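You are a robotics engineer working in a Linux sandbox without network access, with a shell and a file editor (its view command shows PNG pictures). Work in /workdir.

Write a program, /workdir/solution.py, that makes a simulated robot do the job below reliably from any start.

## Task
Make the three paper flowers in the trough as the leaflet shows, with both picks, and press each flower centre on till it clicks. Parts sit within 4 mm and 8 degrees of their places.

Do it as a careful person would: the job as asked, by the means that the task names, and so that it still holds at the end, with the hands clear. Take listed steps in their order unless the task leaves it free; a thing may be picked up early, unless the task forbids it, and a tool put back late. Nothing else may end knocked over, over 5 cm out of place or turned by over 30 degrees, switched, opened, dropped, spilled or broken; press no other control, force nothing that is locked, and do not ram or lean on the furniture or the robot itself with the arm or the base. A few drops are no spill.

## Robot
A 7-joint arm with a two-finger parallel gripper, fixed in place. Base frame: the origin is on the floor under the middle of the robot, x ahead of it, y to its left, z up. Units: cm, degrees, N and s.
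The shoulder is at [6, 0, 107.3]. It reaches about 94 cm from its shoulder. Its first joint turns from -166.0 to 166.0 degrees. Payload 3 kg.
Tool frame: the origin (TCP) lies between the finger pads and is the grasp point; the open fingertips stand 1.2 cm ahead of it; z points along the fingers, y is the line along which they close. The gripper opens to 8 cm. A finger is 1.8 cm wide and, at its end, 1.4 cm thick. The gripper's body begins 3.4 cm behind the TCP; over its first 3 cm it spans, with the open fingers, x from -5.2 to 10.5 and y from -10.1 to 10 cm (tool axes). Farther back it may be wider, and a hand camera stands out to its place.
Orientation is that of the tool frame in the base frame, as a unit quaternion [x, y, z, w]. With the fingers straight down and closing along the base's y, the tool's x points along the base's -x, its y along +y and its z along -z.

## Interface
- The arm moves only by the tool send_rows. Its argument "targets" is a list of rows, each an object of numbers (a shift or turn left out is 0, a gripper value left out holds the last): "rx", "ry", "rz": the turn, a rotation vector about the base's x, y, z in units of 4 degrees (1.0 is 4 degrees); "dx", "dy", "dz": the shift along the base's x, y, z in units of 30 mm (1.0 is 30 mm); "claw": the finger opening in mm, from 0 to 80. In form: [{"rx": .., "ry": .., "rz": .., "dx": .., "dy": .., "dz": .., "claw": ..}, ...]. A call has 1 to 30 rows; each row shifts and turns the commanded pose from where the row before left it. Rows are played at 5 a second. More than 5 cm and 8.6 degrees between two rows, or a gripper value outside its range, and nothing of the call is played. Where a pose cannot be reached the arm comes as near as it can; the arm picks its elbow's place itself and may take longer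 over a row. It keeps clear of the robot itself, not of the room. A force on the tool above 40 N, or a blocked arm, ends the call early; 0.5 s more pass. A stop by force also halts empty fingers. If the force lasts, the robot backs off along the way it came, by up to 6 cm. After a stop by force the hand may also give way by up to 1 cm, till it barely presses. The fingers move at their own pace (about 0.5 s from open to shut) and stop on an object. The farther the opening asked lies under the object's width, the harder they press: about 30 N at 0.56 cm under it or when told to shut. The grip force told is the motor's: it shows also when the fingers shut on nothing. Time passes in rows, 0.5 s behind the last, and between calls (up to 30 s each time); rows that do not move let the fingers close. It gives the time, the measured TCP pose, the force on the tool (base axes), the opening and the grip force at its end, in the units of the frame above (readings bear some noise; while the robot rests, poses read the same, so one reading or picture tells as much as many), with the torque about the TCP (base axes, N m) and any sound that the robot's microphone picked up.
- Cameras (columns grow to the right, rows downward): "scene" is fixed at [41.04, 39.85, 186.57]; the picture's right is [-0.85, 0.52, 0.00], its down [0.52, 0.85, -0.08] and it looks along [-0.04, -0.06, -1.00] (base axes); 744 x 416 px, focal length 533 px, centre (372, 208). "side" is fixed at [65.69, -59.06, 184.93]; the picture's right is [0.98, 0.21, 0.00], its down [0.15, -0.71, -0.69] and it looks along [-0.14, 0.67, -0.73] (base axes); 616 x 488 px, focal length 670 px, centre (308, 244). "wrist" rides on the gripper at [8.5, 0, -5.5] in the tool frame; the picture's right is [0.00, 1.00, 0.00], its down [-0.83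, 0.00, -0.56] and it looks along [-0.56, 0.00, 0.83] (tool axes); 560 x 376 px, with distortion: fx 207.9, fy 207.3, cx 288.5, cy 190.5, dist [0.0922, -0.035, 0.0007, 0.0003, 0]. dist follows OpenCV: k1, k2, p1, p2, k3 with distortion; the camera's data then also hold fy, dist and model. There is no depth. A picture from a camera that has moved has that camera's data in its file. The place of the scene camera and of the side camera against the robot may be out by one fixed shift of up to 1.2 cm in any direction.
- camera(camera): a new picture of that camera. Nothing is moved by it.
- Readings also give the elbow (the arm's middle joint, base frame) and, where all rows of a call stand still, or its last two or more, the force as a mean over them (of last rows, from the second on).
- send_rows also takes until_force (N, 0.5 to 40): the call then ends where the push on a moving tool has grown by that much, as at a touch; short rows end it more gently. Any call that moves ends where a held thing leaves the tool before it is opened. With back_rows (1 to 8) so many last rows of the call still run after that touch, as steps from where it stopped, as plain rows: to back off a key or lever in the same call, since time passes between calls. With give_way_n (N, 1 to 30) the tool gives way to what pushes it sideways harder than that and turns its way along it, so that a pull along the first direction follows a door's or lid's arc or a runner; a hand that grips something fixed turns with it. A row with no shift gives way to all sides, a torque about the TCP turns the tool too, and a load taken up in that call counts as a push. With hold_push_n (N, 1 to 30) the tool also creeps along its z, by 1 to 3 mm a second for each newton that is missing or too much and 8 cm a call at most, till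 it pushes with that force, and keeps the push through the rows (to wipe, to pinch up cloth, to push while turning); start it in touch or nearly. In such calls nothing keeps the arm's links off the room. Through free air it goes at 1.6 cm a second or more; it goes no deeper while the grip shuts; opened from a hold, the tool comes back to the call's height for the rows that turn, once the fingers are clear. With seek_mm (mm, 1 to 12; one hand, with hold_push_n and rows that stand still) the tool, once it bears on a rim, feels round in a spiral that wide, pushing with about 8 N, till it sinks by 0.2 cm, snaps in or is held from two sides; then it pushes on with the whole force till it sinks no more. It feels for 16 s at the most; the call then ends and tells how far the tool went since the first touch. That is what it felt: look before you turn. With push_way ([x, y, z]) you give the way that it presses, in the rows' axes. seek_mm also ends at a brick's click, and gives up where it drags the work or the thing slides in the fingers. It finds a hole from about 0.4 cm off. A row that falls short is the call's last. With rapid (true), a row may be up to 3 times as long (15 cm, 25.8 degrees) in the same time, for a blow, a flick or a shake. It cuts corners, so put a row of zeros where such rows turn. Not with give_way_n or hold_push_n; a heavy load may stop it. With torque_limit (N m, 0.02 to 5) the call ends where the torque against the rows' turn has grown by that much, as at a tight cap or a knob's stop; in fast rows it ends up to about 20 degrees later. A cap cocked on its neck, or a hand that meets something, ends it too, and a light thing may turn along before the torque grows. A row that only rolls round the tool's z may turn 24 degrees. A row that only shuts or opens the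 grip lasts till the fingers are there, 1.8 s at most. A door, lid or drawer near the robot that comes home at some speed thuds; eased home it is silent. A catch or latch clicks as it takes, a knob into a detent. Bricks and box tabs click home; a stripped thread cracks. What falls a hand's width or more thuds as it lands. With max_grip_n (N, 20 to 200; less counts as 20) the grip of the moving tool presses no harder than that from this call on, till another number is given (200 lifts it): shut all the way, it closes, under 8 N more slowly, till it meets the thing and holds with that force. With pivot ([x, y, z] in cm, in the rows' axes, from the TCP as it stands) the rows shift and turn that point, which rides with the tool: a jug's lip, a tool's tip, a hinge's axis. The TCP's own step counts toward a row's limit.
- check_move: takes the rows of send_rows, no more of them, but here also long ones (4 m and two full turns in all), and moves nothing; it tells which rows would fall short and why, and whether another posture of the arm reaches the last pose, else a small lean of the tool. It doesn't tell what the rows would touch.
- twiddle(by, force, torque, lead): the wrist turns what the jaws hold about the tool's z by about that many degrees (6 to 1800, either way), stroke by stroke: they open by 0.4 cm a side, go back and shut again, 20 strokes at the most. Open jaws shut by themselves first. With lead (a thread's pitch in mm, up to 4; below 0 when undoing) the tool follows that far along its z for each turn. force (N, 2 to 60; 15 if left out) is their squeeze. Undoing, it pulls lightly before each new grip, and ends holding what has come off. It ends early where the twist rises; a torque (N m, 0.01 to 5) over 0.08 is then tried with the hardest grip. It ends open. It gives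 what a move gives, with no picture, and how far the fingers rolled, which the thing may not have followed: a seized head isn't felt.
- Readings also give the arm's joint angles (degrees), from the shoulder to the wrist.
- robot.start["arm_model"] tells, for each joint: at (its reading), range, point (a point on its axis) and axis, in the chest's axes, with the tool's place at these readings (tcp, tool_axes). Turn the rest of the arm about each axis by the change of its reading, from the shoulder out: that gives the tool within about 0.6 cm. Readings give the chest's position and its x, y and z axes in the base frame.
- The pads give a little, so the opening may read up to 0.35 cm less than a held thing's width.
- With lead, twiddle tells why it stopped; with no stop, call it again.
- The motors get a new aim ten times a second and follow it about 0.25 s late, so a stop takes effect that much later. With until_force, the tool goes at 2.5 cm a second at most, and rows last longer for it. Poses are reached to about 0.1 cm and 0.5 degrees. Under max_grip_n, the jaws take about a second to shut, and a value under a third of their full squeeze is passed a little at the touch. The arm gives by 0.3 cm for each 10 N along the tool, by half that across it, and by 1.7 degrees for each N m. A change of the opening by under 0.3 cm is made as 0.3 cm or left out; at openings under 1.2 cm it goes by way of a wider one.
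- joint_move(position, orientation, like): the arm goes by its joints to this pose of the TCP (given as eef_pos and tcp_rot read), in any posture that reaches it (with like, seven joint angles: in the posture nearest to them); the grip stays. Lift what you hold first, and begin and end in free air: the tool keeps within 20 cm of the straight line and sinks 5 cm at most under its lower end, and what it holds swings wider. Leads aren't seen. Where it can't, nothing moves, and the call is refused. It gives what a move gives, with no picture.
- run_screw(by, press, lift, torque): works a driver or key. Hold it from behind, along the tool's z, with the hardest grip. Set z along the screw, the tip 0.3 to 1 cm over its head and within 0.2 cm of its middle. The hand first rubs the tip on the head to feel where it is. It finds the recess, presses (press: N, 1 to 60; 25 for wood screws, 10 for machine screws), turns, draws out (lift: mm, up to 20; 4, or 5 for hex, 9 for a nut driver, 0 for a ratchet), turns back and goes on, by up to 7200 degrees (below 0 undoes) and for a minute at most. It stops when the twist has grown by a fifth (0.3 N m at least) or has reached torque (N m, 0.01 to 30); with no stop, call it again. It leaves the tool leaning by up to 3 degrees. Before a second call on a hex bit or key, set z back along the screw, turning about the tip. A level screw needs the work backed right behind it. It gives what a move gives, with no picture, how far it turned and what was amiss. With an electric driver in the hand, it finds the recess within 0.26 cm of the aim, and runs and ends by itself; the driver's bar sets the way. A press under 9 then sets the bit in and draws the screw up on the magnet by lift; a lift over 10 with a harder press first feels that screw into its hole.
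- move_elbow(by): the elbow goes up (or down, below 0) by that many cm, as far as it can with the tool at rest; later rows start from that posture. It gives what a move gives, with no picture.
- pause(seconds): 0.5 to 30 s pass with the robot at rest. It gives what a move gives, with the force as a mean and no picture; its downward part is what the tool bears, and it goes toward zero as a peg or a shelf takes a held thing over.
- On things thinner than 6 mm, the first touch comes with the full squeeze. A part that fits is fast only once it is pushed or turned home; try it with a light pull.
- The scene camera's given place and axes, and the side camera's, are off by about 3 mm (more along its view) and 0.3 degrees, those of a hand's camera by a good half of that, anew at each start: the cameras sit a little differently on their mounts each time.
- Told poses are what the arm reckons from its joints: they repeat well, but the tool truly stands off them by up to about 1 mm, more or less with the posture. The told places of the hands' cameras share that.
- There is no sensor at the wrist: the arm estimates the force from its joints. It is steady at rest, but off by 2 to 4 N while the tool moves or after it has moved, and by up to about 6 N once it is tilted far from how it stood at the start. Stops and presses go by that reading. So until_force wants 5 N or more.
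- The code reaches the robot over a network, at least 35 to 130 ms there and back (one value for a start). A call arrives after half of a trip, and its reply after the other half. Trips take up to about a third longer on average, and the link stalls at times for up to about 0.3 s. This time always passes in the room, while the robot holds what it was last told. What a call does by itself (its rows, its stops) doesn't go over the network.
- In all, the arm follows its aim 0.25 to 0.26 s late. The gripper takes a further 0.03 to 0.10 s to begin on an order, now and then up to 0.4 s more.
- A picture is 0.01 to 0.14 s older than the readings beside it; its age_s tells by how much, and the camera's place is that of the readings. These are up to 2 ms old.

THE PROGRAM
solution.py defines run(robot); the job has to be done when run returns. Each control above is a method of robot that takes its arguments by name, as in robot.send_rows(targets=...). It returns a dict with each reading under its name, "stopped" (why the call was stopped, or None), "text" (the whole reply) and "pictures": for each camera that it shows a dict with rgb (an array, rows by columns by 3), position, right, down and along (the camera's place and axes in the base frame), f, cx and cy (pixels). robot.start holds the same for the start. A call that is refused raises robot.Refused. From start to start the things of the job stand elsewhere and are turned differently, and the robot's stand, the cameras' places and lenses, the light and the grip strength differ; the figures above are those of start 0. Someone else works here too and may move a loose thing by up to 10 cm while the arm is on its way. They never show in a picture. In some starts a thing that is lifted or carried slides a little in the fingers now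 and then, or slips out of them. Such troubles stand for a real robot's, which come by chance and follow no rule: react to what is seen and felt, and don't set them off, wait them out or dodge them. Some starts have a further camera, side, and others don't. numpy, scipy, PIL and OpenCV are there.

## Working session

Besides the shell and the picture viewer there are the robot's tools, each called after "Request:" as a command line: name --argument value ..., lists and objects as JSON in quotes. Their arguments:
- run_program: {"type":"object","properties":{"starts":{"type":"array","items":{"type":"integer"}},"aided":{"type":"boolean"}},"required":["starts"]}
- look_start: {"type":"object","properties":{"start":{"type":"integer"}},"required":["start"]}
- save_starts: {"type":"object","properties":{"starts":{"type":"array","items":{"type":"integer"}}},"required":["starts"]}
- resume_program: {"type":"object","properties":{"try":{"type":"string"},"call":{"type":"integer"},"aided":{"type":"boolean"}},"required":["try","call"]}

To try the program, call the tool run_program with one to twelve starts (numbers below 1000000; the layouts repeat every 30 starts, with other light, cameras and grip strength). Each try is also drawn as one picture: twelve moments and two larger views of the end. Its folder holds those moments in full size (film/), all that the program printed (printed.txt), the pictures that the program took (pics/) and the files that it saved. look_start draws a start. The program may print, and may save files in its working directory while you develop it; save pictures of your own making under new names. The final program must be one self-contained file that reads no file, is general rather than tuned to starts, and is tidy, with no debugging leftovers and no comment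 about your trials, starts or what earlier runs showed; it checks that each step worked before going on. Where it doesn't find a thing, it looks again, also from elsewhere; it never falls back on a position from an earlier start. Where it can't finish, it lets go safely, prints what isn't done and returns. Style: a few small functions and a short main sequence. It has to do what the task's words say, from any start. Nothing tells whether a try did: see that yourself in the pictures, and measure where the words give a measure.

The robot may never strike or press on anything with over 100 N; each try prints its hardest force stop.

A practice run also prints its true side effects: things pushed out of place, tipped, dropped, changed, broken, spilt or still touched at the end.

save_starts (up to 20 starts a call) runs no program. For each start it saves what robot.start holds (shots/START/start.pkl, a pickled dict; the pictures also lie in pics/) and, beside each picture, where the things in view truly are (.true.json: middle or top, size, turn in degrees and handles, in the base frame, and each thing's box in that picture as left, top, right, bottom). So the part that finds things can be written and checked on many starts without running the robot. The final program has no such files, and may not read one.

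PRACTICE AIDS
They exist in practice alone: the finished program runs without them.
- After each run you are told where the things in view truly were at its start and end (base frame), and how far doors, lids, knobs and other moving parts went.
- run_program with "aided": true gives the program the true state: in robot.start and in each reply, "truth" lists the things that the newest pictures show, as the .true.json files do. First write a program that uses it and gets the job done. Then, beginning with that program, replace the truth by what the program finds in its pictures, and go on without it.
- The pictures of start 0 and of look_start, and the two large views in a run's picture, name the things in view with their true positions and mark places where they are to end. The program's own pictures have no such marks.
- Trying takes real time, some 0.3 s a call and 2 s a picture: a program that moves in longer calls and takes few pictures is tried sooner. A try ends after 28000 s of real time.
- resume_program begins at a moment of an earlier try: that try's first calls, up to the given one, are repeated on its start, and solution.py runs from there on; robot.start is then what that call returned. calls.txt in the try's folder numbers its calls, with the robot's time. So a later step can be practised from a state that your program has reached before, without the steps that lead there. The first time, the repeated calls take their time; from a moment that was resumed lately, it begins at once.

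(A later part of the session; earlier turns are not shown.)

```bash
cd /workdir && cat src/a_geometry.py src/b_things.py
```

```text
"""Makes the three paper flowers and sets both picks, as the leaflet shows.

Every thing has a small model of convex pieces. Its pose is found by fitting the model's outline to
the wrist camera's pictures: on the table, in the hand and in its place. Units are cm and degrees.
"""
import copy
import itertools

import cv2
import numpy as np
from numpy.linalg import inv, norm
from scipy.spatial.transform import Rotation

TABLE, TRAY_FLOOR, PEG_TOP, OVER_ALL = 75.0, 75.5, 76.3, 90.5
SHOULDER = np.array([6.0, 0.0, 107.3])


class Trouble(Exception):
    """A step did not work out."""


# ---------------------------------------------------------------- poses (4 x 4 matrices)

def shift(x=0.0, y=0.0, z=0.0):
    pose = np.eye(4)
    pose[:3, 3] = x, y, z
    return pose


def turn(x=0.0, y=0.0, z=0.0):
    pose = np.eye(4)
    pose[:3, :3] = Rotation.from_rotvec([x, y, z], degrees=True).as_matrix()
    return pose


def turn_of(pose):
    return Rotation.from_matrix(pose[:3, :3]).as_rotvec(degrees=True)


def carry(pose, points):
    return np.asarray(points) @ pose[:3, :3].T + pose[:3, 3]


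def placed_at(pose, position):
    return shift(*(position - pose[:3, 3])) @ pose


def bearing(vector):
    return np.degrees(np.arctan2(vector[1], vector[0]))


def tilt_of(pose):
    return np.degrees(np.arccos(np.clip(pose[2, 2], -1, 1)))


def level(pose):
    return shift(*pose[:3, 3]) @ turn(z=bearing(pose[:3, 0]))


def hand_at(position, heading, lean=0.0):
    """Fingers down, the camera looking along the heading, the fingers tipped that way by lean."""
    return shift(*position) @ turn(z=heading) @ turn(y=180 - lean)


# ---------------------------------------------------------------- shapes (lists of convex pieces)

def box(xs, ys, zs):
    return np.array([(x, y, z) for x in xs for y in ys for z in zs], float)


def lathe(*profile):
    a = np.linspace(0, 2 * np.pi, 24, endpoint=False)
    return np.vstack([np.c_[r * np.cos(a), r * np.sin(a), np.full(len(a), z)] for r, z in profile])


def spun(piece, count):
    return [carry(turn(z=360 * k / count), piece) for k in range(count)]


def bounds(pieces):
    return np.array([box(*zip(piece.min(0), piece.max(0))) for piece in pieces])


def pick_shape(*lobes):
    heads = [np.array([(x, y, z) for x, z in lobe for y in (-0.15, 0.15)]) for lobe in lobes]
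    return [box((-0.4, 0.4), (-0.15, 0.15), (0, 4))] + [piece for head in heads for piece in spun(head, 2)]


def stem_shape(length):
    return [lathe((0.45, 0), (0.45, 4)), lathe((0.35, 4), (0.35, length - 2.4)),
            lathe((0.24, length - 2.4), (0.24, length - 0.18), (0.12, length))]


def leaf_shape():
    rib = (0.6, 0.2, 0.33), (1.07, 0.7, 0.46), (1.85, 0.75, 0.68), (2.83, 0, 0.95)
    blade = np.vstack([box((x,), (-y, y), (z - 0.1, z)) for x, y, z in rib])
    return [lathe((0.7, 0), (0.7, 0.9))] + spun(blade, 2)


def ring_shape(petals, radius, height, tip_length, half_width):
    a = np.linspace(-np.pi / 2, np.pi / 2, 11)
    x, y = np.r_[radius - tip_length * (1 - np.cos(a)), 0.5, 0.5], np.r_[half_width * np.sin(a), -0.3, 0.3]
    z = 0.1 + (height - 0.1) * ((np.hypot(x, y) - 0.5) / (radius - 0.5)) ** 1.4
    return [lathe((0.6, 0), (0.6, 0.8))] + spun(np.r_[np.c_[x, y, z], np.c_[x, y, z - 0.06]], petals)


def hand_shape(gap):
    """Both fingers, the hand's body, the camera with its stalk, and the wrist, in the tool frame."""
    y = gap / 2
    tip = box((-0.92, 0.92), (y, y + 1.4), (-0.7, 1.15))
    link = np.r_[box((-0.92, 0.92), (y + 0.8, y + 1.9), (-0.5,)), box((-1.2, 1.2), (y + 0.8, y + 2.9), (-3.4,))]
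    return spun(tip, 2) + spun(link, 2) + [
        box((-2.3, 2.3), (-10.2, 10.2), (-3.4, -5)), box((-3.3, 3.3), (-10.2, 10.2), (-5, -12)),
        box((-5.3, 0), (-4.5, 4.5), (-3.6, -12)), box((7.2, 11.6), (-2.3, 2.3), (-4.6, -9.5)),
        box((0, 11), (-2, 2), (-6.2, -12)), box((-6.5, 6.5), (-6.5, 6.5), (-11, -30))]


# Hue with its tolerance, and the ranges of saturation and brightness, with the table taken as white.
COLOURS = {
    'red': (0, 9, .4, .8, .35, 1.15), 'teal': (186, 12, .3, .75, .3, 1.15), 'green': (100, 9, .28, .65, .3, 1.1),
    'light green': (84, 9, .3, .65, .5, 1.25), 'dark green': (135, 16, .22, .65, .15, .65),
    'light brown': (22, 7, .3, .62, .35, .9), 'pink': (331, 14, .18, .55, .55, 1.35),
    'yellow': (50, 7, .36, .8, .5, 1.35), 'blue': (211, 8, .3, .65, .5, 1.4), 'white': (230, 999, 0, .06, .8, 1.4),
    'orange': (28, 7, .5, .85, .5, 1.3), 'purple': (265, 10, .3, .65, .3, 1.15), 'brown': (15, 8, .24, .55, .15, .68),
    'cream': (50, 14, .07, .24, .55, 1.35), 'clay': (18, 6, .27, .62, .55, 1.2), 'soil': (40, 7, .11, .26, .6, 1.1),
    'dark': (0, 999, 0, 1, 0, .5), 'wood': (36, 6, .26, .55, .45, 1.1), 'slate': (223, 18, .11, .28, .4, .95),
    'print': (0, 999, .24, .8, .4, 1.1)}


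class Thing:
    """Something on the table. Its pose is kept relative to its host, once it sits in or on one."""

    def __init__(self, name, colours, pieces, turns, solid=None, marks=None):
        self.name, self.colours, self.pieces, self.turns, self.marks = name, colours, pieces, turns, marks
        self.solid = bounds(solid or pieces)
        corners = np.vstack(pieces)
        self.middle, self.size = (corners.min(0) + corners.max(0)) / 2, np.ptp(corners, axis=0)
        self.host = self.local = None

    @property
    def pose(self):
        return self.host.pose @ self.local if self.host else self.local

    def put(self, pose, host=None):
        self.host, self.local = host, inv(host.pose) @ pose if host else pose

    def spins(self):
        """The turns about its axis that leave it looking the same (a round thing has turns = 0)."""
        return [turn(z=angle) for angle in np.arange(0, 360, 360 / (self.turns or 24))]


class Part(Thing):
    """A piece of the kit: where it goes (seat, in its base's frame) and how the jaws take it."""

    def __init__(self, kind, colour, pieces, turns, base, seat, depth, grip_height, width, grip_turn=0):
        super().__init__(f'{colour} {kind}', [colour], pieces, turns)
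        self.kind, self.base, self.seat, self.depth = kind, base, seat, depth
        self.grip, self.width = shift(z=grip_height) @ turn(z=grip_turn), width
        if colour == 'cream':
            self.colours += ['white']


def make_trough():
    holes = [lathe((0.44, 4.47)) + (x, 0.6, 0) for x in (-7.5, 0, 7.5)]
    slots = [box((x - 0.47, x + 0.47), (-2.16, -1.84), (4.47,)) for x in (-3.75, 3.75)]
    body = box((-11.62, 11.62), (-3.94, 3.94), (0, 4.83))
    return Thing('trough', ['clay', 'soil'], [body], 1, marks=holes + slots)


def make_tray():
    rims = spun(box((12.8, 13.5), (-15.5, 15.5), (0, 1)), 2) + spun(box((-13.5, 13.5), (14.8, 15.5), (0, 1)), 2)
    return Thing('tray', ['slate'], [box((-13.4, 13.4), (-15.4, 15.4), (0, 1))], 2, solid=rims)


def make_racks():
    """The two racks, in their tray's frame, and the places where a stem or a pick can stand in them."""
    racks = Thing('racks', ['wood'], [box((-7.5, 11.5), (-10.5, -7.5), (0.5, 2.5)),
                                      box((-4.25, 8.75), (-1.3, 1.3), (0.5, 1.9))], 1)
    racks.places = {'stem': [shift(x, -9, 0.5) for x in (-4.5, 2, 8.5)], 'pick': [shift(x, 0, 0.5) for x in (-1.5, 6)]}
    return racks


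def make_leaflet():
    """It is found by its large coloured panel. Its y axis runs up the sheet."""
    panel, sheet = box((0.8, 19), (2.2, 8.4), (0,)), box((-21, 21), (0, 31), (-4, 0))
    return Thing('leaflet', ['print'], [panel], 1, solid=[sheet])


def make_parts(trough):
    """The leaflet's steps, in its order."""
    heart = pick_shape([(0, 3.4), (.45, 3.74), (.99, 4.27), (1.28, 4.94), (1.09, 5.53), (.52, 5.72), (0, 5.22)])
    butterfly = pick_shape([(0, 4), (.91, 4.49), (1.4, 5.17), (1.13, 5.72), (.57, 5.56), (0, 4.9)],
                           [(0, 3.7), (.86, 3.43), (1.19, 3.75), (.91, 4.49), (0, 4.5)])
    parts = [Part('pick', 'red', heart, 2, trough, shift(-3.75, -2, 2.1), 2.5, 5.5, 2.6),
             Part('pick', 'teal', butterfly, 2, trough, shift(3.75, -2, 2.1), 2.5, 5.5, 2.8)]
    stems = [Part('stem', colour, stem_shape(length), 0, trough, shift(x, 0.6, 2.1), 2.5, length - 2.4, 0.7)
             for colour, x, length in (('light green', -7.5, 8.8), ('dark green', 0, 11.8), ('light brown', 7.5, 10.3))]
    parts += sorted(stems, key=lambda stem: -stem.size[2])
    parts += [Part('leaves', 'green', leaf_shape(), 2, stem, shift(z=4) @ turn(z=20), stem.size[2] - 4, 1.3, 1.4, 90)
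              for stem in stems]
    large = ('pink', 6, .85, 1.18), ('yellow', 10, .81, .69), ('blue', 5, .82, 1.31)
    small = ('white', 6, .54, .79), ('orange', 8, .57, .62), ('purple', 5, .57, .89)
    for rings, radius, height, depth, grip_height, squeeze in (large, 2.8, 1.16, 2.4, 1.3, 0.12), (small, 2, 1.05, 1.6, 1.7, 0.35):
        for stem, (colour, petals, *outline) in zip(stems, rings):
            width = radius * (2 if petals % 2 == 0 else 1.935)
            ring = Part('ring', colour, ring_shape(petals, radius, height, *outline), petals, stem,
                        shift(z=stem.size[2] - depth), depth, grip_height, width)
            ring.grip, ring.squeeze = shift(x=radius - width / 2) @ ring.grip, squeeze
            parts.append(ring)
    dome = [lathe((0.8, 0), (0.8, 1.25), (0.72, 1.41), (0.4, 1.53), (0, 1.6))]
    return parts + [Part('centre', colour, dome, 0, stem, shift(z=stem.size[2] - 0.8), 0.8, 1.5, 1.6)
                    for stem, colour in zip(stems, ('yellow', 'brown', 'cream'))]
```

```bash
cd /workdir && cat src/c_vision.py src/d_arm.py
```

```text
# ---------------------------------------------------------------- seeing

MOUNT = shift(8.5, 0, -5.47) @ turn(y=-34) @ turn(z=90)
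FLAT = (1, 1, 0.05, 0.1, 0.1, 15)


def sample(image, uv):
    uv = np.float32(uv)
    return cv2.remap(np.float32(image), uv[..., 0], uv[..., 1], cv2.INTER_LINEAR, borderMode=cv2.BORDER_REPLICATE)


def grown(mask, pixels):
    return cv2.dilate(np.uint8(mask), cv2.getStructuringElement(cv2.MORPH_ELLIPSE, (2 * pixels + 1,) * 2)) > 0


def filled(polygons, size):
    mask = np.zeros(size, np.uint8)
    for uv in polygons:
        cv2.fillConvexPoly(mask, np.int32(cv2.convexHull(np.float32(uv)) * 16), 1, shift=4)
    return mask > 0


class View:
    """A wrist picture, straightened and colour-balanced, with the poses of the camera and the tool."""

    def __init__(self, picture, gap, mount_error):
        told = shift(*picture['position'])
        told[:3, :3] = np.transpose([picture['right'], picture['down'], picture['along']])
        self.tool = told @ inv(MOUNT)
        self.camera = self.tool @ shift(*mount_error) @ MOUNT
        self.lens = np.array([[picture['f'], 0, picture['cx']], [0, picture['fy'], picture['cy']], [0, 0, 1]])
        self.size = picture['rgb'].shape[:2]
        maps = cv2.initUndistortRectifyMap(self.lens, np.array(picture['dist']), None, self.lens, self.size[::-1], 5)
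        rgb = cv2.remap(np.float32(picture['rgb']), *maps, cv2.INTER_CUBIC).clip(1)
        self.hidden = grown(rgb.max(2) <= 1, 3) | grown(self.silhouette(hand_shape(gap)[:5], self.tool), 2)
        grey = rgb[(rgb.min(2) > 0.78 * rgb.max(2)) & (rgb.max(2) < 252) & ~self.hidden]
        self.rgb = rgb / np.median(grey[grey[:, 1] >= np.percentile(grey[:, 1], 65)], axis=0)
        self.hsv = cv2.cvtColor(cv2.GaussianBlur(self.rgb, (0, 0), 0.7), cv2.COLOR_RGB2HSV)
        self.likenesses = {}

    def from_tool(self):
        """The same picture, for measuring in the tool frame."""
        view = copy.copy(self)
        view.camera = inv(self.tool) @ self.camera
        return view

    def hiding(self, mask):
        view = copy.copy(self)
        view.hidden = self.hidden | grown(mask, 2)
        return view

    def project(self, points):
        p = carry(inv(self.camera), points)
        return (p[..., :2] / np.maximum(p[..., 2:], 1)) @ self.lens[:2, :2] + self.lens[:2, 2]

    def at_height(self, uv, z):
        ray = self.camera[:3, :3] @ inv(self.lens) @ [*uv, 1]
        return self.camera[:3, 3] + ray * (z - self.camera[2, 3]) / min(ray[2], -0.05)

    def scale(self, point):
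        """Pixels for each cm at that point."""
        return self.lens[0, 0] / max(carry(inv(self.camera), point)[2], 4)

    def silhouette(self, pieces, pose):
        return filled([self.project(carry(pose, piece)) for piece in pieces], self.size)

    def likeness(self, colours):
        """How well each pixel matches one of these colours, from 0 to 1."""
        for colour in set(colours) - set(self.likenesses):
            hue, tolerance, s0, s1, v0, v1 = COLOURS[colour]
            h, s, v = cv2.split(self.hsv)
            off = [((h - hue + 180) % 360 - 180) / tolerance, (s - s.clip(s0, s1)) / (0.012 + 0.16 * s0),
                   (v - v.clip(v0, v1)) / 0.1]
            self.likenesses[colour] = np.exp(-np.square(off).sum(0) / 2)
        return np.max([self.likenesses[colour] for colour in colours], axis=0)


def outline(view, pieces, pose, above):
    """Points along the visible outline, in the base frame, with their outward normals in the picture."""
    points, normals = [], []
    for piece in pieces:
        corners = carry(pose, piece)
        uv = view.project(corners)
        a = cv2.convexHull(np.float32(uv), returnPoints=False)[:, 0]
        b = np.roll(a, -1)
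        length = norm(uv[b] - uv[a], axis=1) + 1e-9
        steps = np.interp(np.arange(0, length.sum(), 2), np.r_[0, length.cumsum()], np.arange(len(a) + 1))
        k = steps.astype(int) % len(a)
        points.append(corners[a[k]] + (steps % 1)[:, None] * (corners[b[k]] - corners[a[k]]))
        normals.append((uv[b] - uv[a])[k, ::-1] * [1, -1] / length[k, None])
    points, normals = np.vstack(points), np.vstack(normals)
    uv = view.project(points)[None]
    covered = sample(view.silhouette(pieces, pose), uv + 2 * normals)[0] + 9 * sample(view.hidden, uv)[0]
    free = (covered < 0.5) & (carry(inv(pose), points)[:, 2] > above)
    return points[free], normals[free]


def find_edges(view, colours, uv, normals, reach):
    """How far along each normal the thing's colour ends, in pixels, and how clear that edge is."""
    t = np.arange(-reach - 2.5, reach + 2.6, 0.5)
    at = uv[:, None] + normals[:, None] * t[:, None]
    aside = 0.8 * normals[:, None, ::-1] * [1, -1]
    rgb = sum(sample(view.rgb, at + k * aside) for k in (-1, 0, 1)) / 3
    step = norm(rgb[:, 4:] - rgb[:, :-4], axis=2)[:, 2:-2]
    like = sample(view.likeness(colours), at)
    worth = (step * like[:, :-8] * (1 - 0.7 * like[:, 8:]))[:, 1:-1] * (1 - 0.5 * (t[5:-5] / reach) ** 2)
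    worth *= (step[:, 1:-1] >= step[:, :-2]) & (step[:, 1:-1] >= step[:, 2:])
    i, k = np.arange(len(uv)), worth.argmax(1)
    a, b, c = step[i, k], step[i, k + 1], step[i, k + 2]
    return t[5:-5][k] + np.clip((c - a) / (8 * b - 4 * a - 4 * c + 1e-9), -0.5, 0.5), np.minimum(worth[i, k] / 0.05, 1)


def fit(thing, pose, views, spread, frame=None, above=-9, reaches=(8, 5, 3, 2, 1.5)):
    """Moves the pose till its outline lies on the edges seen; gives it and the share of the outline that does.

    spread is how far the pose may be off along and about the axes of frame. What lies lower on the thing
    than above is not used. A seventh unknown takes up how much blur widens the outline.
    """
    frame = shift(*pose[:3, 3]) if frame is None else frame
    stiffness = np.diag(1 / np.r_[spread[:3], np.radians(spread[3:]), 0.25] ** 2)
    layers = [(thing.pieces, thing.colours)] + ([(thing.marks, ['dark'])] if thing.marks else [])
    change, moved = np.zeros(7), pose
    for reach in reaches:
        slopes, misses, clear = [np.zeros((0, 7))], [[]], [[]]
        for view, (pieces, colours) in itertools.product(views, layers):
            points, normals = outline(view, pieces, moved, above)
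            if len(points):
                miss, clearness = find_edges(view, colours, view.project(points), normals, reach)
                p = carry(inv(view.camera), points)
                pull = np.c_[normals, -(normals * p[:, :2]).sum(1) / p[:, 2]] * view.lens[0, 0] / p[:, 2:]
                pull = pull @ view.camera[:3, :3].T @ frame[:3, :3]
                slopes.append(np.c_[pull, np.cross(carry(inv(frame), points) - change[:3], pull), np.ones(len(p))])
                misses.append(miss - change[6])
                clear.append(clearness)
        slopes, misses, clear = map(np.concatenate, (slopes, misses, clear))
        step = np.zeros(7)
        for softness in reach, reach / 2, reach / 3:
            weighted = slopes.T * clear / (1 + ((misses - slopes @ step) / softness) ** 2) ** 2
            step = np.linalg.solve(weighted @ slopes + stiffness, weighted @ misses - stiffness @ change)
        change += step
        moved = frame @ shift(*change[:3]) @ turn(*np.degrees(change[3:6])) @ inv(frame) @ pose
    return moved, np.sum(clear * (abs(misses - slopes @ step) < 1)) / max(len(clear), 10)


def best_fit(thing, poses, views, spread, enough=0.8, **options):
    """The fit from the first of these poses if that is good enough, else the best fit from any of them."""
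    results = [fit(thing, poses[0], views, spread, **options)]
    if results[0][1] < enough:
        results += [fit(thing, pose, views, spread, **options) for pose in poses[1:]]
    return max(results, key=lambda result: result[1])


def slide(view, thing, pose, radius, ignore=False):
    """Shifts the pose sideways to where its silhouette best covers the thing's colour; gives a score too."""
    middle = carry(pose, thing.middle)
    polygons = [view.project(carry(pose, piece)) for piece in thing.pieces]
    band, reach = int(np.clip(0.6 * view.scale(middle), 3, 8)), int(radius * view.scale(middle)) + 1
    corner = np.floor(np.vstack(polygons).min(0)) - band - 1
    size = np.int32(np.vstack(polygons).max(0) - corner) + band + 2
    if size.max() > 900:
        return 0.0, pose
    inside = filled([uv - corner for uv in polygons], size[::-1])
    around = grown(inside, band) & ~grown(inside, 1)
    like = np.float32(np.where(view.hidden | ignore, 0.2, view.likeness(thing.colours)))
    window = cv2.warpAffine(like, np.c_[np.eye(2), reach - corner], size + 2 * reach, borderValue=0.2)
    scores = cv2.matchTemplate(window, np.float32(inside / max(inside.sum(), 1) - around / around.sum()), cv2.TM_CCORR)
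    _, score, _, best = cv2.minMaxLoc(scores)
    return score, shift(*(view.at_height(view.project(middle) + best - reach, middle[2]) - middle)) @ pose


def merit(view, thing, pose, share, ignore=False):
    """How well the thing matches at this pose, by its edges, its colour and its dark marks: 0 to 1."""
    score = share * slide(view, thing, pose, 0, ignore)[0]
    if thing.marks:
        spots = view.project(carry(pose, [mark.mean(0) for mark in thing.marks]))
        score *= np.clip(1.4 - 1.2 * sample(view.hsv[..., 2], spots[None]).mean(), 0.1, 1)
    return score


def find(view, thing, rests, near, radius, spread, ignore=False):
    """The best match within radius of near, for the thing resting in one of these ways: (merit, pose)."""
    height = np.mean([carry(rest, thing.middle)[2] for rest in rests])
    blur = max(np.sort(thing.size)[1] * view.scale([*near[:2], height]) / 3, 1.5)
    like = np.float32(view.likeness(thing.colours) * ~(view.hidden | ignore))
    blobs = cv2.GaussianBlur(like, (0, 0), blur) - 0.7 * cv2.GaussianBlur(like, (0, 0), 2.5 * blur)
    peaks = np.argwhere((blobs == cv2.dilate(blobs, np.ones((int(3 * blur),) * 2))) & (blobs > 0.03))
    spots = [view.at_height((u, v), height) for v, u in sorted(peaks, key=lambda peak: -blobs[tuple(peak)])]
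    matches = []
    for spot in [spot for spot in spots if norm(spot[:2] - near[:2]) < radius][:8]:
        for reach in thing.size.max() / 2, thing.size.max() / 5:
            poses = [shift(*(spot - carry(rest, thing.middle))[:2]) @ rest for rest in rests]
            tries = sorted((slide(view, thing, pose, reach, ignore) for pose in poses), key=lambda t: -t[0])
            spot = carry(tries[0][1], thing.middle)
        matches += tries[:2]
    results = [(0.0, None)]
    for _, pose in sorted(matches, key=lambda match: -match[0])[:6]:
        pose, share = fit(thing, pose, [view], spread)
        results.append((merit(view, thing, pose, share, ignore), pose))
    return max(results, key=lambda result: result[0])


def find_trays(view):
    """The poses of the trays, each begun from the rectangle round a large slate-coloured patch."""
    mask = cv2.morphologyEx(np.uint8((view.likeness(['slate']) > 0.4) & ~view.hidden), cv2.MORPH_OPEN, np.ones((3, 3)))
    borders = cv2.findContours(mask, cv2.RETR_EXTERNAL, cv2.CHAIN_APPROX_SIMPLE)[0]
    boxes = [cv2.minAreaRect(np.float32([view.at_height(uv, TABLE + 0.9)[:2] for uv in border[:, 0]]))
             for border in borders if cv2.contourArea(border) > 900]
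    tray, poses = make_tray(), []
    for middle, _, angle in [rectangle for rectangle in boxes if 18 < min(rectangle[1]) and max(rectangle[1]) < 36]:
        starts = [shift(*middle, TABLE) @ turn(z=angle + spin) @ shift(x, y)
                  for x, y in ((0, 0), (0, 2), (0, -2), (2, 0), (-2, 0)) for spin in (0, 90)]
        pose, share = best_fit(tray, starts, [view], FLAT)
        note('tray', share, pose)
        poses += [level(pose)] * int(share > 0.55)
    return poses


def mount_error(view, gap):
    """How far the camera sits off its told place, from where it sees the dark fingertips."""
    tips = Thing('fingertips', ['dark'], spun(box((-0.96, 0.96), (gap / 2, gap / 2 + 0.88), (-0.46, 0.9)), 2), 2)
    view.hidden = view.silhouette([box((-0.9, 0.9), (-gap / 2 - 0.1, gap / 2 + 0.1), (-0.4, 0.85))], view.tool)
    pose, share = fit(tips, view.tool, [view], (0.3,) * 3 + (0.01,) * 3, view.tool, reaches=(10, 7, 5, 3, 2, 1.5))
    return -(inv(view.tool) @ pose)[:3, 3], share


# ---------------------------------------------------------------- moving

def raised(pose, height):
    return shift(z=height) @ pose


def heading_of(pose):
    """Where the hand's camera looks, unwrapped into the range that the wrist can turn through."""
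    away = bearing(pose[:3, 3] - SHOULDER)
    return away + (bearing(pose[:3, 1]) - 90 - away + 140) % 360 - 140


def path(start, end, step=3.0):
    """Poses that ease from start to end, turning the way that the wrist allows."""
    swing, way = heading_of(end) - heading_of(start), end[:3, 3] - start[:3, 3]
    rest = turn_of(end @ inv(turn(z=swing) @ start))
    count = int(max(norm(way) / step, (abs(swing) + norm(rest)) / 5)) + 1
    return [placed_at(turn(*(t * rest)) @ turn(z=t * swing) @ start, start[:3, 3] + t * way)
            for t in (1 - np.cos(np.linspace(0, np.pi, count + 1)[1:])) / 2]


def strain(pose):
    """How awkward the arm finds a pose: under 1 is easy, over 10 is out of its range."""
    away, along = pose[:3, 3] - SHOULDER, pose[:3, 2]
    outward = away * [1, 1, 0] - along * (away[:2] @ along[:2])
    stretch = norm(away - 20.7 * along - 8.8 * outward / norm(outward))
    lean = 180 - tilt_of(pose)
    twist = abs(heading_of(pose) - bearing(away) - 40) + min(lean, 25)
    return twist / 200 + 0.5 * max(twist - 115, 0) + 5 * max(stretch - 69, 0) + 0.04 * lean


def clearance(boxes, others):
    """The least gap between two sets of boxes, each given by its eight corners (below 0 where they overlap)."""
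    def gaps(first, second):
        axes = first[:, [4, 2, 1]] - first[:, :1]
        axes /= norm(axes, axis=2, keepdims=True)
        own, other = np.einsum('iak,ick->iac', axes, first), np.einsum('iak,jck->ijac', axes, second)
        return np.maximum(other.min(3) - own.max(2)[:, None], own.min(2)[:, None] - other.max(3)).max(2)
    return np.maximum(gaps(boxes, others), gaps(others, boxes).T).min()


class Arm:
    """Moves the robot. aim is the pose last commanded, pose the one measured."""

    def __init__(self, robot):
        self.robot, self.mount_error = robot, np.zeros(3)
        self.take(robot.start, True)

    def take(self, reply, stopped):
        self.reply, self.gap = reply, reply['finger_gap']
        self.pose = shift(*reply['eef_pos'])
        self.pose[:3, :3] = Rotation.from_quat(reply['tcp_rot']).as_matrix()
        if stopped:
            self.aim = self.pose

    def play(self, poses, gap=None, **options):
        """Sends rows through these poses, rounded as the robot rounds them; tells whether all were played."""
        for first in range(0, len(poses), 30):
            rows = []
            for pose in poses[first:first + 30]:
                step, swing = (pose - self.aim)[:3, 3].round(2), turn_of(pose @ inv(self.aim)).round(1)
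                rows.append(dict(zip(('dx', 'dy', 'dz', 'rx', 'ry', 'rz'), np.r_[step / 3, swing / 4].tolist())))
                self.aim = placed_at(turn(*swing) @ self.aim, self.aim[:3, 3] + step)
            if gap is not None:
                rows[0]['claw'] = float(np.clip(10 * gap, 0, 80))
            reply = self.robot.send_rows(targets=rows, **options)
            self.take(reply, reply['stopped'])
            note('rows', self, len(rows), gap, options)
            if reply['stopped']:
                return False
        return True

    def go(self, pose, gap=None, step=3.0, **options):
        """Moves through free air."""
        for _ in range(4):
            played = self.play(path(self.aim, pose, step), gap, **options)
            if played and norm((self.pose - pose)[:3, 3]) < 0.6:
                return
            if not played and 'left the tool' not in self.reply['stopped']:
                raise Trouble('the hand met something')
            self.aim = self.pose
        raise Trouble('a pose is out of reach')

    def settle(self, pose):
        """Spirals in on a nearby pose, which frees the joints' friction and lands closer than a straight move."""
        spiral = [shift(*(0.025 * k * np.array([np.cos(2.1 * k), np.sin(2.1 * k)]))) @ pose for k in range(8, -1, -1)]
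        for _ in range(3):
            if self.play(path(self.aim, pose)[:-1] + spiral) and norm((self.pose - pose)[:3, 3]) < 0.1:
                break
            self.aim = self.pose

    def jaws(self, gap, force=20):
        self.play([self.aim], gap, max_grip_n=force)

    def swing_to(self, pose):
        away = bearing(pose[:3, 3] - SHOULDER)
        self.take(self.robot.joint_move(position=pose[:3, 3].tolist(), like=[away, -30, 0, 140, 0, 65, away],
                                        orientation=Rotation.from_matrix(pose[:3, :3]).as_quat().tolist()), True)

    def look(self):
        view = View(self.robot.camera(camera='wrist')['pictures']['wrist'], self.gap, self.mount_error)
        note('look', view)
        return view
```

```bash
cd /workdir && cat src/e_job.py
```

```text
# ---------------------------------------------------------------- the job

def vantage(point, height, swing=0.0):
    """An upright hand at this height, with the point in the clear part of the camera's picture."""
    heading = bearing(point[:3] - SHOULDER) + swing
    position = carry(shift(*point[:2]) @ turn(z=heading), [8.5 - 0.45 * (height + 5.5 - TABLE), 0, height])
    out = position[:2] - SHOULDER[:2]
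    return hand_at([*(SHOULDER[:2] + out * np.clip(norm(out), 32, 75) / norm(out)), height], heading)


class Job:
    """What is known about the table, and the steps that change it."""

    def __init__(self, robot):
        self.robot, self.arm = robot, Arm(robot)
        self.trough, self.leaflet, self.racks = make_trough(), make_leaflet(), make_racks()
        self.rack_tray, self.peg_tray = make_tray(), make_tray()
        self.parts = make_parts(self.trough)
        self.done, self.held, self.hold, self.origin = [], None, None, None

    # ---- keeping clear

    def obstacles(self, near, without=()):
        things = [self.trough, self.leaflet, self.racks, self.rack_tray, self.peg_tray] + self.parts
        boxes = [carry(thing.pose, thing.solid) for thing in things if thing.local is not None and thing not in without]
        boxes = np.vstack(boxes + [[box((-300, 300), (-300, 300), (0, TABLE))]])
        return boxes[norm(near[:2].clip(boxes.min(1)[:, :2], boxes.max(1)[:, :2]) - near[:2], axis=1) < 25]

    def is_free(self, poses, margin):
        """Tells whether the open hand, with what it holds, keeps that far from everything in these poses."""
        body = bounds(hand_shape(8))
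        body = np.r_[body, carry(self.hold, self.held.solid)] if self.held else body
        return all(clearance(carry(pose, body), self.obstacles(pose[:3, 3])) > margin for pose in poses)

    def travel(self, pose, gap=None):
        """Goes up, across above everything, and down to the pose."""
        arm = self.arm
        hang = 1.2 if self.held is None else max(self.hold[2, 3], 1.2)
        if norm((pose - arm.aim)[:2, 3]) + norm(turn_of(pose @ inv(arm.aim))) / 5 > 0.5:
            for height in OVER_ALL + hang + np.arange(0, 16, 3):
                start, end = (raised(stop, max(height - stop[2, 3], 0)) for stop in (arm.aim, pose))
                if self.is_free(path(start, end), 0.8):
                    break
            if start[2, 3] > arm.aim[2, 3] + 0.2:
                arm.go(start)
            arm.go(end, gap)
        if not np.allclose(arm.aim, pose, atol=0.01):
            arm.go(pose, gap)

    def beside(self, hand):
        """A pose to one side of this one, as low as is safe: a picture from each of the two tells depth."""
        for height, y in itertools.product(range(0, 16, 2), (7, -7)):
            pose = raised(hand @ shift(y=y), height)
            if strain(pose) < strain(hand) + 2 and self.is_free(path(pose, raised(hand, height)) + [pose, raised(pose, 4)], 1):
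                break
        return pose, raised(hand, height)

    def easiest(self, hands, gap, without):
        """Of these poses of the hand, the one that is easiest to reach from above: (cost, pose)."""
        best, body = (np.inf, None), bounds(hand_shape(gap))
        obstacles = self.obstacles(hands[0][:3, 3], without)
        for cost, hand in sorted(((max(strain(h), strain(raised(h, 15))), h) for h in hands), key=lambda c: c[0]):
            if cost < best[0]:
                room = clearance(np.vstack([carry(raised(hand, z), body) for z in (0, 2, 4, 7)]), obstacles)
                best = min(best, (cost + max(1.2 - room, 0) + 40 * max(0.2 - room, 0), hand), key=lambda c: c[0])
        return best

    def plan_release(self, part, hold):
        """The hand's pose for letting the part go. Leaves slide the last of the way, as the stem meets the palm."""
        seat = level(part.base.pose @ part.seat)
        drops = np.arange(max(part.depth - 4.4, 0), part.depth - 1.3, 0.7) if part.kind == 'leaves' else [0]
        plans = [self.easiest([raised(seat, drop) @ spin @ inv(hold) for spin in part.spins()], part.width + 0.8,
                              (part, part.base if part.base.host else None)) for drop in drops]
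        return min(((cost + 0.5 * k, hand) for k, (cost, hand) in enumerate(plans)), key=lambda plan: plan[0])

    def plan_grasp(self, part):
        """The hand's pose on the part, chosen so that both taking and placing it are easy."""
        best = (12, None)
        for lean, side in itertools.product((0, 7, -7, 14, -14, 21, -21), (90, -90)):
            grip = part.grip @ hand_at((0, 0, 0), side, lean)
            if best[0] > 0.08 * abs(lean) + 0.5:
                cost, hand = self.easiest([level(part.pose) @ spin @ grip for spin in part.spins()],
                                          part.width + 0.8, (part,))
                if cost < best[0]:
                    best = min(best, (cost + self.plan_release(part, inv(grip))[0], hand), key=lambda plan: plan[0])
        note('plan', part, best)
        if best[1] is None:
            raise Trouble(f'no room to take the {part.name}')
        return inv(level(part.pose)) @ best[1]

    # ---- finding things

    def look_at(self, point, height, swing=0.0):
        self.travel(vantage(point, height, swing), None if self.held else 8)
        return self.arm.look()

    def mask(self, view, things):
        """The pixels that these things cover, as far as it is known where they are."""
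        covered = [view.silhouette(thing.solid, thing.pose) for thing in things if thing.local is not None]
        return grown(np.any(covered + [view.hidden], axis=0), 1)

    def read_table(self, view):
        """Finds both trays, the trough and the leaflet in one picture; tells whether all are there."""
        trays = sorted(find_trays(view), key=lambda pose: -max(self.rack_match(view, pose)[0], 0))
        if len(trays) != 2:
            return False
        self.rack_tray.put(trays[0])
        self.peg_tray.put(trays[1])
        middle, trays = (trays[0] + trays[1])[:3, 3] / 2, [(self.rack_tray.pieces, pose) for pose in trays]
        ignore = np.any([view.silhouette(*tray) for tray in trays], axis=0)
        rests = [shift(z=TABLE) @ turn(z=angle) for angle in range(0, 360, 15)]
        score, pose = find(view, self.trough, rests, middle, 25, FLAT, ignore)
        if score < 0.12:
            return False
        self.trough.put(pose)
        rests = [shift(z=TABLE) @ turn(z=bearing(middle) - angle) @ turn(x=59.3) for angle in range(30, 151, 10)]
        score, pose = find(view, self.leaflet, rests, middle, 45, FLAT, ignore | self.mask(view, [self.trough]))
        self.leaflet.put(pose)
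        note('table', self, view)
        return score > 0.25

    def rack_match(self, view, tray):
        return max((slide(view, self.racks, tray @ turn(z=angle), 1) for angle in (0, 180)), key=lambda match: match[0])

    def survey(self):
        """Looks over the table, which lies under the scene camera, from high up."""
        scene = self.robot.start['pictures']['scene']
        middle = np.array(scene['position']) + np.multiply(scene['along'], scene['position'][2] - TABLE)
        for reach, swing, height in (38, 0, 113), (38, 0, 122), (48, 0, 120), (40, 15, 120), (40, -15, 120):
            heading = bearing(middle - SHOULDER) + swing
            pose = hand_at(carry(shift(*SHOULDER[:2]) @ turn(z=heading), (reach, 0, height)), heading)
            self.arm.swing_to(pose)
            self.arm.go(pose, 8)
            error, share = mount_error(self.arm.look(), self.arm.gap)
            self.arm.mount_error += error * (share > 0.5)
            if self.read_table(self.arm.look()):
                return self.find_trough()
        raise Trouble('the trays, the trough and the leaflet were not all found')

    def find_trough(self):
        """Looks at the trough from close by. Once its holes are filled, it is taken to face the same way as before."""
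        trough = self.trough
        for height, swing in (97, 0), (104, 0), (100, 35), (100, -35):
            view = self.look_at(trough.pose[:3, 3], height, swing)
            angles = range(-60, 61, 12) if self.done else range(0, 360, 15)
            rests = [placed_at(trough.pose @ turn(z=angle), [0, 0, TABLE]) for angle in angles]
            rough = find(view, trough, rests, trough.pose[:3, 3], 18, FLAT, self.mask(view, [self.leaflet]))[1]
            fits = [fit(trough, pose @ shift(x) @ turn(z=flip), [view], FLAT) for pose in (trough.pose, rough)
                    for x in (-1, 0, 1) for flip in ((0,) if self.done else (0, 180)) if pose is not None]
            score, pose = max(((merit(view, trough, *result), result[0]) for result in fits), key=lambda m: m[0])
            note('trough', self, view, score, pose)
            if score > 0.25:
                return trough.put(level(pose))
        raise Trouble('the trough was not found')

    def find_in_racks(self, swing):
        """Sees which picks and stems stand where in the racks."""
        view = self.look_at(self.rack_tray.pose[:3, 3], 101, swing)
        trays = [pose for pose in find_trays(view) if norm((pose - self.rack_tray.pose)[:3, 3]) < 20]
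        pose, share = fit(self.racks, self.rack_match(view, (trays + [self.rack_tray.pose])[0])[1], [view], FLAT)
        note('racks', self, view, share, pose)
        if share < 0.5:
            raise Trouble('the racks were not found')
        self.racks.put(level(pose))
        self.rack_tray.put(level(pose))
        for part in self.loose(*self.racks.places):
            matches = [slide(view, part, self.racks.pose @ place, 0.2) for place in self.racks.places[part.kind]]
            k = np.argmax([score for score, _ in matches])
            note('found', part, view, matches[k][0], matches[k][1])
            part.put(self.racks.pose @ self.racks.places[part.kind][k] if matches[k][0] > 0.12 else None)
        return view

    def find_on_pegs(self, swing):
        """Sees where the leaves and the petal rings are."""
        view = self.look_at(self.peg_tray.pose[:3, 3], 98, swing)
        for pose in find_trays(view):
            if norm((pose - self.peg_tray.pose)[:3, 3]) < 20:
                self.peg_tray.put(pose)
        ignore = ~view.silhouette(self.peg_tray.pieces, raised(self.peg_tray.pose, 0.5))
        ignore = ~grown(~ignore, 4) | self.mask(view, [self.trough] + self.done)
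        for part in self.loose('leaves', 'ring'):
            rests = [shift(z=PEG_TOP) @ turn(z=angle) for angle in range(0, 360 // part.turns, 12)]
            score, pose = find(view, part, rests, self.peg_tray.pose[:3, 3], 22, FLAT, ignore)
            note('found', part, view, score, pose)
            part.put(level(pose) if score > 0.3 else None)
            ignore |= self.mask(view, [part]) if part.kind == 'leaves' else False

    def find_centres(self, swing):
        """Sees where the flower centres are, on the racks' tray or around it."""
        views = [self.find_in_racks(swing)]
        views += [self.look_at(carry(self.racks.pose, (x, -12, 0)), 95, swing) for x in (-9, 9)]
        ignores = [self.mask(view, [self.trough, self.leaflet] + self.done) for view in views]
        for part in self.loose('centre'):
            matches = [(0.0, None)]
            for view, ignore in zip(views, ignores):
                for colours in {tuple(part.colours[:1]), tuple(part.colours)}:
                    plain = Thing(part.name, colours, part.pieces, 0)
                    pose = find(view, plain, [shift(z=TRAY_FLOOR)], self.racks.pose[:3, 3], 32, FLAT, ignore)[1]
                    if pose is not None:
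                        pose, share = fit(part, self.on_floor(pose), views, FLAT)
                        matches.append((share * np.max([slide(v, plain, pose, 0.2)[0] for v in views]), pose))
            score, pose = max(matches, key=lambda match: match[0])
            note('found', part, views[0], score, pose)
            part.put(self.on_floor(pose) if score > 0.08 else None)

    def on_floor(self, pose):
        on_tray = any((abs(inv(tray.pose) @ pose)[:2, 3] < (13, 15)).all() for tray in (self.rack_tray, self.peg_tray))
        return placed_at(level(pose), [*pose[:2, 3], TRAY_FLOOR if on_tray else TABLE])

    def loose(self, *kinds):
        return [part for part in self.parts if part.kind in kinds and part not in self.done]

    def search(self, part):
        finder = {'pick': self.find_in_racks, 'stem': self.find_in_racks, 'centre': self.find_centres}
        for swing in 0, 35, -35:
            finder.get(part.kind, self.find_on_pegs)(swing)
            if part.local is not None:
                return
        raise Trouble(f'the {part.name} was not found')

    # ---- taking and placing

    def grip(self, part, grasp):
        """Looks at the part from the side and from just above, goes down to it and closes the jaws."""
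        arm, views = self.arm, []
        hand, above = raised(part.pose @ grasp, 4), {'pick': 2.5, 'stem': 5.2}.get(part.kind, -9)
        aside, over = self.beside(hand)
        self.travel(aside, part.width + 0.8 + 1.5 * (part.kind in ('stem', 'leaves')))
        for stops in (), (over, hand):
            for stop in stops:
                arm.go(stop)
            views.append(arm.look())
            pose, share = fit(part, part.pose, views, (0.4, 0.4, 0.2 if stops else 0.01, 1, 1, 5), above=above)
            note('close', part, views[-1], share, pose)
            if share < 0.35:
                part.put(None)
                raise Trouble(f'the {part.name} is no longer where it was')
            part.put(placed_at(level(pose), carry(pose, part.grip[:3, 3]) - level(pose)[:3, :3] @ part.grip[:3, 3]), part.host)
        arm.go(raised(part.pose @ grasp, 2), part.width + 0.8)
        arm.go(part.pose @ grasp, step=1, until_force=12)
        arm.settle(part.pose @ grasp)
        if part.kind == 'ring':
            arm.jaws(part.width - part.squeeze)
            arm.jaws(max(arm.gap, part.width - part.squeeze - 0.18))
        else:
            arm.jaws(part.width - 1.2, 30 if part.kind == 'centre' else 20)

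    def take(self, part):
        """Grips the part and sees how it sits in the hand, while its height is still known; then lifts it."""
        arm, grasp = self.arm, self.plan_grasp(part)
        self.grip(part, grasp)
        self.held, self.hold, self.origin = part, inv(arm.pose) @ part.pose, arm.aim
        self.hold[1, 3] = inv(grasp)[1, 3]
        part.put(None)
        hold, share = fit(part, self.hold, [arm.look().from_tool()], (0.1, 0.04, 0.005, 1, 0.3, 3), np.eye(4),
                          2.5 if part.base is self.trough else -9, (5, 3, 2, 1.5))
        note('rest', part, share, hold, self.hold)
        self.hold = hold if share > 0.6 else self.hold
        if arm.gap < part.width - 0.7:
            raise Trouble(f'the jaws missed the {part.name}')
        arm.go(raised(arm.aim, 3), step=0.8)

    def see_held(self, view):
        """Measures how the part sits in the hand, where it may slide down or swivel between the pads."""
        part, pads = self.held, shift(z=0.6)
        swivels = (0,) if part.kind == 'centre' else (0, 10, -10, 20, -20)
        holds = [shift(z=z) @ pads @ turn(x, y) @ inv(pads) @ self.hold for z in (0, 0.3, 0.6, -0.3)
                 for y in swivels for x in ((0, 8, -8, 16, -16) if part.kind == 'pick' else (0,))]
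        hold, share = best_fit(part, holds, [view.from_tool()], (0.005, 0.04, 0.2, 2, 3 if any(swivels) else 0.3, 3),
                               0.6, frame=pads, reaches=(5, 3, 2, 1.5))
        note('held', part, view, share, hold, self.hold)
        if share < 0.4 or self.arm.gap < max(part.width - 0.7, 0.3):
            raise Trouble(f'the {part.name} is not in the hand')
        self.hold = hold

    def see_base(self, part, views):
        """Measures where the trough is, and how the stem that takes the part leans; tells whether both were seen."""
        poses = [view.tool @ self.hold if self.held else part.pose for view in views]
        views = [view.hiding(view.silhouette(part.pieces, pose)) for view, pose in zip(views, poses)]
        covers = [np.any([view.silhouette(p.pieces, p.pose) for p in self.done] + [view.hidden], 0) for view in views]
        pose, share = fit(self.trough, self.trough.pose, [view.hiding(cover) for view, cover in zip(views, covers)],
                          (0.3, 0.3, 0.15, 0.1, 0.1, 2))
        note('base', self.trough, views[-1], share, pose)
        if share < 0.4:
            return False
        self.trough.put(level(pose))
        stem = part.base
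        if stem.host:
            top = max([4] + [p.seat[2, 3] + p.size[2] for p in self.done if p.base is stem])
            pose, share = fit(stem, stem.pose, views, (0.02, 0.02, 0.01, 1.5, 1.5, 0.01), above=top - 0.2,
                              reaches=(5, 3, 2, 1.5))
            note('stem', stem, views[-1], share, pose)
            stem.put(pose, self.trough)
        return share > 0.25

    def mouth(self, part):
        """The part's pose where it begins to go into the trough or onto its stem."""
        return placed_at(self.trough.pose @ part.seat, carry(part.base.pose @ part.seat, (0, 0, part.depth)))

    def line_up(self, part):
        """Brings the held part just above its place, by looks from the side and from above; gives the way down."""
        arm = self.arm
        cost, release = self.plan_release(part, self.hold)
        spin = level(inv(level(part.base.pose @ part.seat)) @ release @ self.hold)
        gap, spin = 2.5 if part.kind == 'ring' else 1.0, placed_at(spin, np.zeros(3))
        way = gap + self.mouth(part)[2, 3] - (release @ self.hold)[2, 3]
        for _ in range(3):
            above = raised(self.mouth(part) @ spin, gap) @ inv(self.hold)
            aside = raised(above, max(OVER_ALL - self.mouth(part)[2, 3] - gap, 0)) @ shift(y=6)
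            self.travel(min(aside, aside @ shift(y=-12), key=lambda pose: norm(pose[:3, 3] - SHOULDER)))
            views = [arm.look()]
            self.see_held(views[0])
            if self.see_base(part, views):
                break
            self.find_trough()
        else:
            raise Trouble(f'the place of the {part.name} was not seen')
        self.travel(raised(self.mouth(part) @ spin, gap) @ inv(self.hold))
        arm.settle(arm.aim)
        for _ in range(5):
            views[1:] = [arm.look()]
            self.see_held(views[1])
            if not self.see_base(part, views):
                raise Trouble(f'the place of the {part.name} was lost from sight')
            now, goal = views[1].tool @ self.hold, raised(self.mouth(part) @ spin, gap)
            miss, twist = (goal - now)[:3, 3], turn_of(goal @ inv(now))
            note('miss', miss, twist)
            if norm(miss[:2]) < 0.04 and norm(twist) < 2:
                break
            arm.settle((goal @ inv(now) if norm(twist) > 2 else shift(*miss)) @ arm.aim)
        else:
            miss[:] = 0
        return shift(*miss) @ arm.aim, way

    def put_in(self, part):
        arm = self.arm
        start, way = self.line_up(part)
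        if part.kind == 'ring':
            hold = self.hold
            arm.go(raised(start, part.depth - way - 0.4), step=0.4)
            self.see_held(arm.look())
            if norm((self.hold - hold)[:3, 3]) > 0.2 or norm(turn_of(self.hold @ inv(hold))) > 6:
                raise Trouble(f'the {part.name} did not go on')
            arm.go(raised(start, 0.1 - way), step=0.4)
        elif not arm.play(path(arm.aim, raised(start, -way), 0.4), until_force=6):
            if start[2, 3] - arm.pose[2, 3] < min(way - 0.4, 2.5):
                arm.go(start, step=1)
                raise Trouble(f'the {part.name} did not go in')
            arm.play([raised(arm.aim, 0.2)])
        if part.kind == 'centre':
            self.press_home()
        self.let_go(part)
        part.put(part.base.pose @ part.seat, part.base)

    def let_go(self, part):
        self.arm.jaws(part.width + 0.8)
        self.held = None
        self.arm.go(raised(self.arm.aim, 3), step=1)

    def press_home(self):
        arm, start = self.arm, self.arm.aim
        for _ in range(7):
            arm.play([raised(arm.aim, -0.25)])
            if 'snap' in arm.reply['text'] or 'click' in arm.reply['text']:
                return arm.play(path(arm.aim, raised(start, -0.2), 0.5))
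        arm.go(start, step=0.5)
        raise Trouble('the centre did not click')

    def measure(self, part):
        """Looks at a part that has been set; gives how far it stands over its seat and how far it is turned."""
        view = self.look_at(part.pose[:3, 3], 93)
        self.see_base(part, [view])
        seat = part.base.pose @ part.seat
        spins = (0, 12, -12, 24, -24) if part.turns else (0,)
        poses = [seat @ shift(z=z) @ turn(z=spin) for spin in spins for z in np.arange(0, part.depth, 0.6)]
        pose, share = best_fit(part, poses, [view], (0.05, 0.05, 0.2, 2, 2, 6), 0.6, above=2.5 if part.base is self.trough else -9)
        note('check', part, view, share, pose)
        part.put(pose if share > 0.45 else None, part.base if share > 0.45 else None)
        if part.local is None:
            raise Trouble(f'the {part.name} is not in its place')
        period = 360 / (part.turns or 1e9)
        return (pose - seat)[2, 3], (bearing((inv(seat) @ pose)[:2, 0]) + period / 2) % period - period / 2

    def turn_back(self, part, angle):
        """Turns a part on its seat. Leaves are turned by their stem, which is loose in the trough."""
        handle = part.base if part.kind == 'leaves' else part
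        grips = [spin @ handle.grip @ hand_at((0, 0, 0), side) for spin in handle.spins() for side in (90, -90)]
        hand = self.easiest([level(handle.pose) @ grip for grip in grips], handle.width + 0.8, (part, part.base))[1]
        self.grip(handle, inv(level(handle.pose)) @ hand)
        axis = shift(*carry(handle.pose, (0, 0, handle.grip[2, 3])))
        self.arm.play([axis @ turn(z=a) @ inv(axis) @ self.arm.aim for a in np.linspace(0, angle, 8)])
        self.let_go(handle)

    def check(self, part):
        """Sees that the part sits in its place, and straightens it."""
        for _ in range(4):
            height, angle = self.measure(part)
            note('sits', part.name, round(height, 2), round(angle, 1))
            if height > 0.3:
                raise Trouble(f'the {part.name} is not down')
            if abs(angle) < 4 or part.kind == 'pick':
                return
            self.turn_back(part, -angle)
        print(f'Not done well: the {part.name} may be turned')

    def recover(self):
        """After a step went wrong: keeps the part if it is seen in the hand, and otherwise opens the jaws."""
        part = self.held
        if part:
            try:
                self.see_held(self.arm.look())
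            except Trouble:
                self.let_go(part)
        self.arm.go(raised(self.arm.aim, max(OVER_ALL + 4 - self.arm.aim[2, 3], 1)), step=1.5)

    def mount(self, part):
        """One step of the leaflet."""
        for _ in range(6):
            try:
                if not self.held:
                    if not part.host:
                        self.search(part)
                    self.take(part)
                self.put_in(part)
                self.check(part)
                break
            except Trouble as trouble:
                print(f'Trying again: {trouble}')
                note('TROUBLE', trouble)
                self.recover()
        else:
            raise Trouble(f'the {part.name} could not be set')
        self.done.append(part)
        if part.base is self.trough:
            marks = self.trough.marks
            marks.pop(np.argmin([norm(mark.mean(0)[:2] - part.seat[:2, 3]) for mark in marks]))

    def withdraw(self):
        """Takes a held part back to where it came from, and lifts the hand clear."""
        if self.held:
            self.travel(raised(self.origin, 4))
            self.arm.play(path(self.arm.aim, self.origin, 0.5), until_force=6)
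            self.let_go(self.held)
        self.arm.go(raised(self.arm.aim, max(102 - self.arm.aim[2, 3], 0)))


def run(robot):
    job = Job(robot)
    try:
        job.survey()
        for part in job.parts:
            job.mount(part)
    except (Trouble, robot.Refused) as trouble:
        print(f'Not done ({trouble}):', ', '.join(part.name for part in job.parts if part not in job.done))
    try:
        job.withdraw()
    except (Trouble, robot.Refused) as trouble:
        print(f'The hand may not be clear: {trouble}')
```

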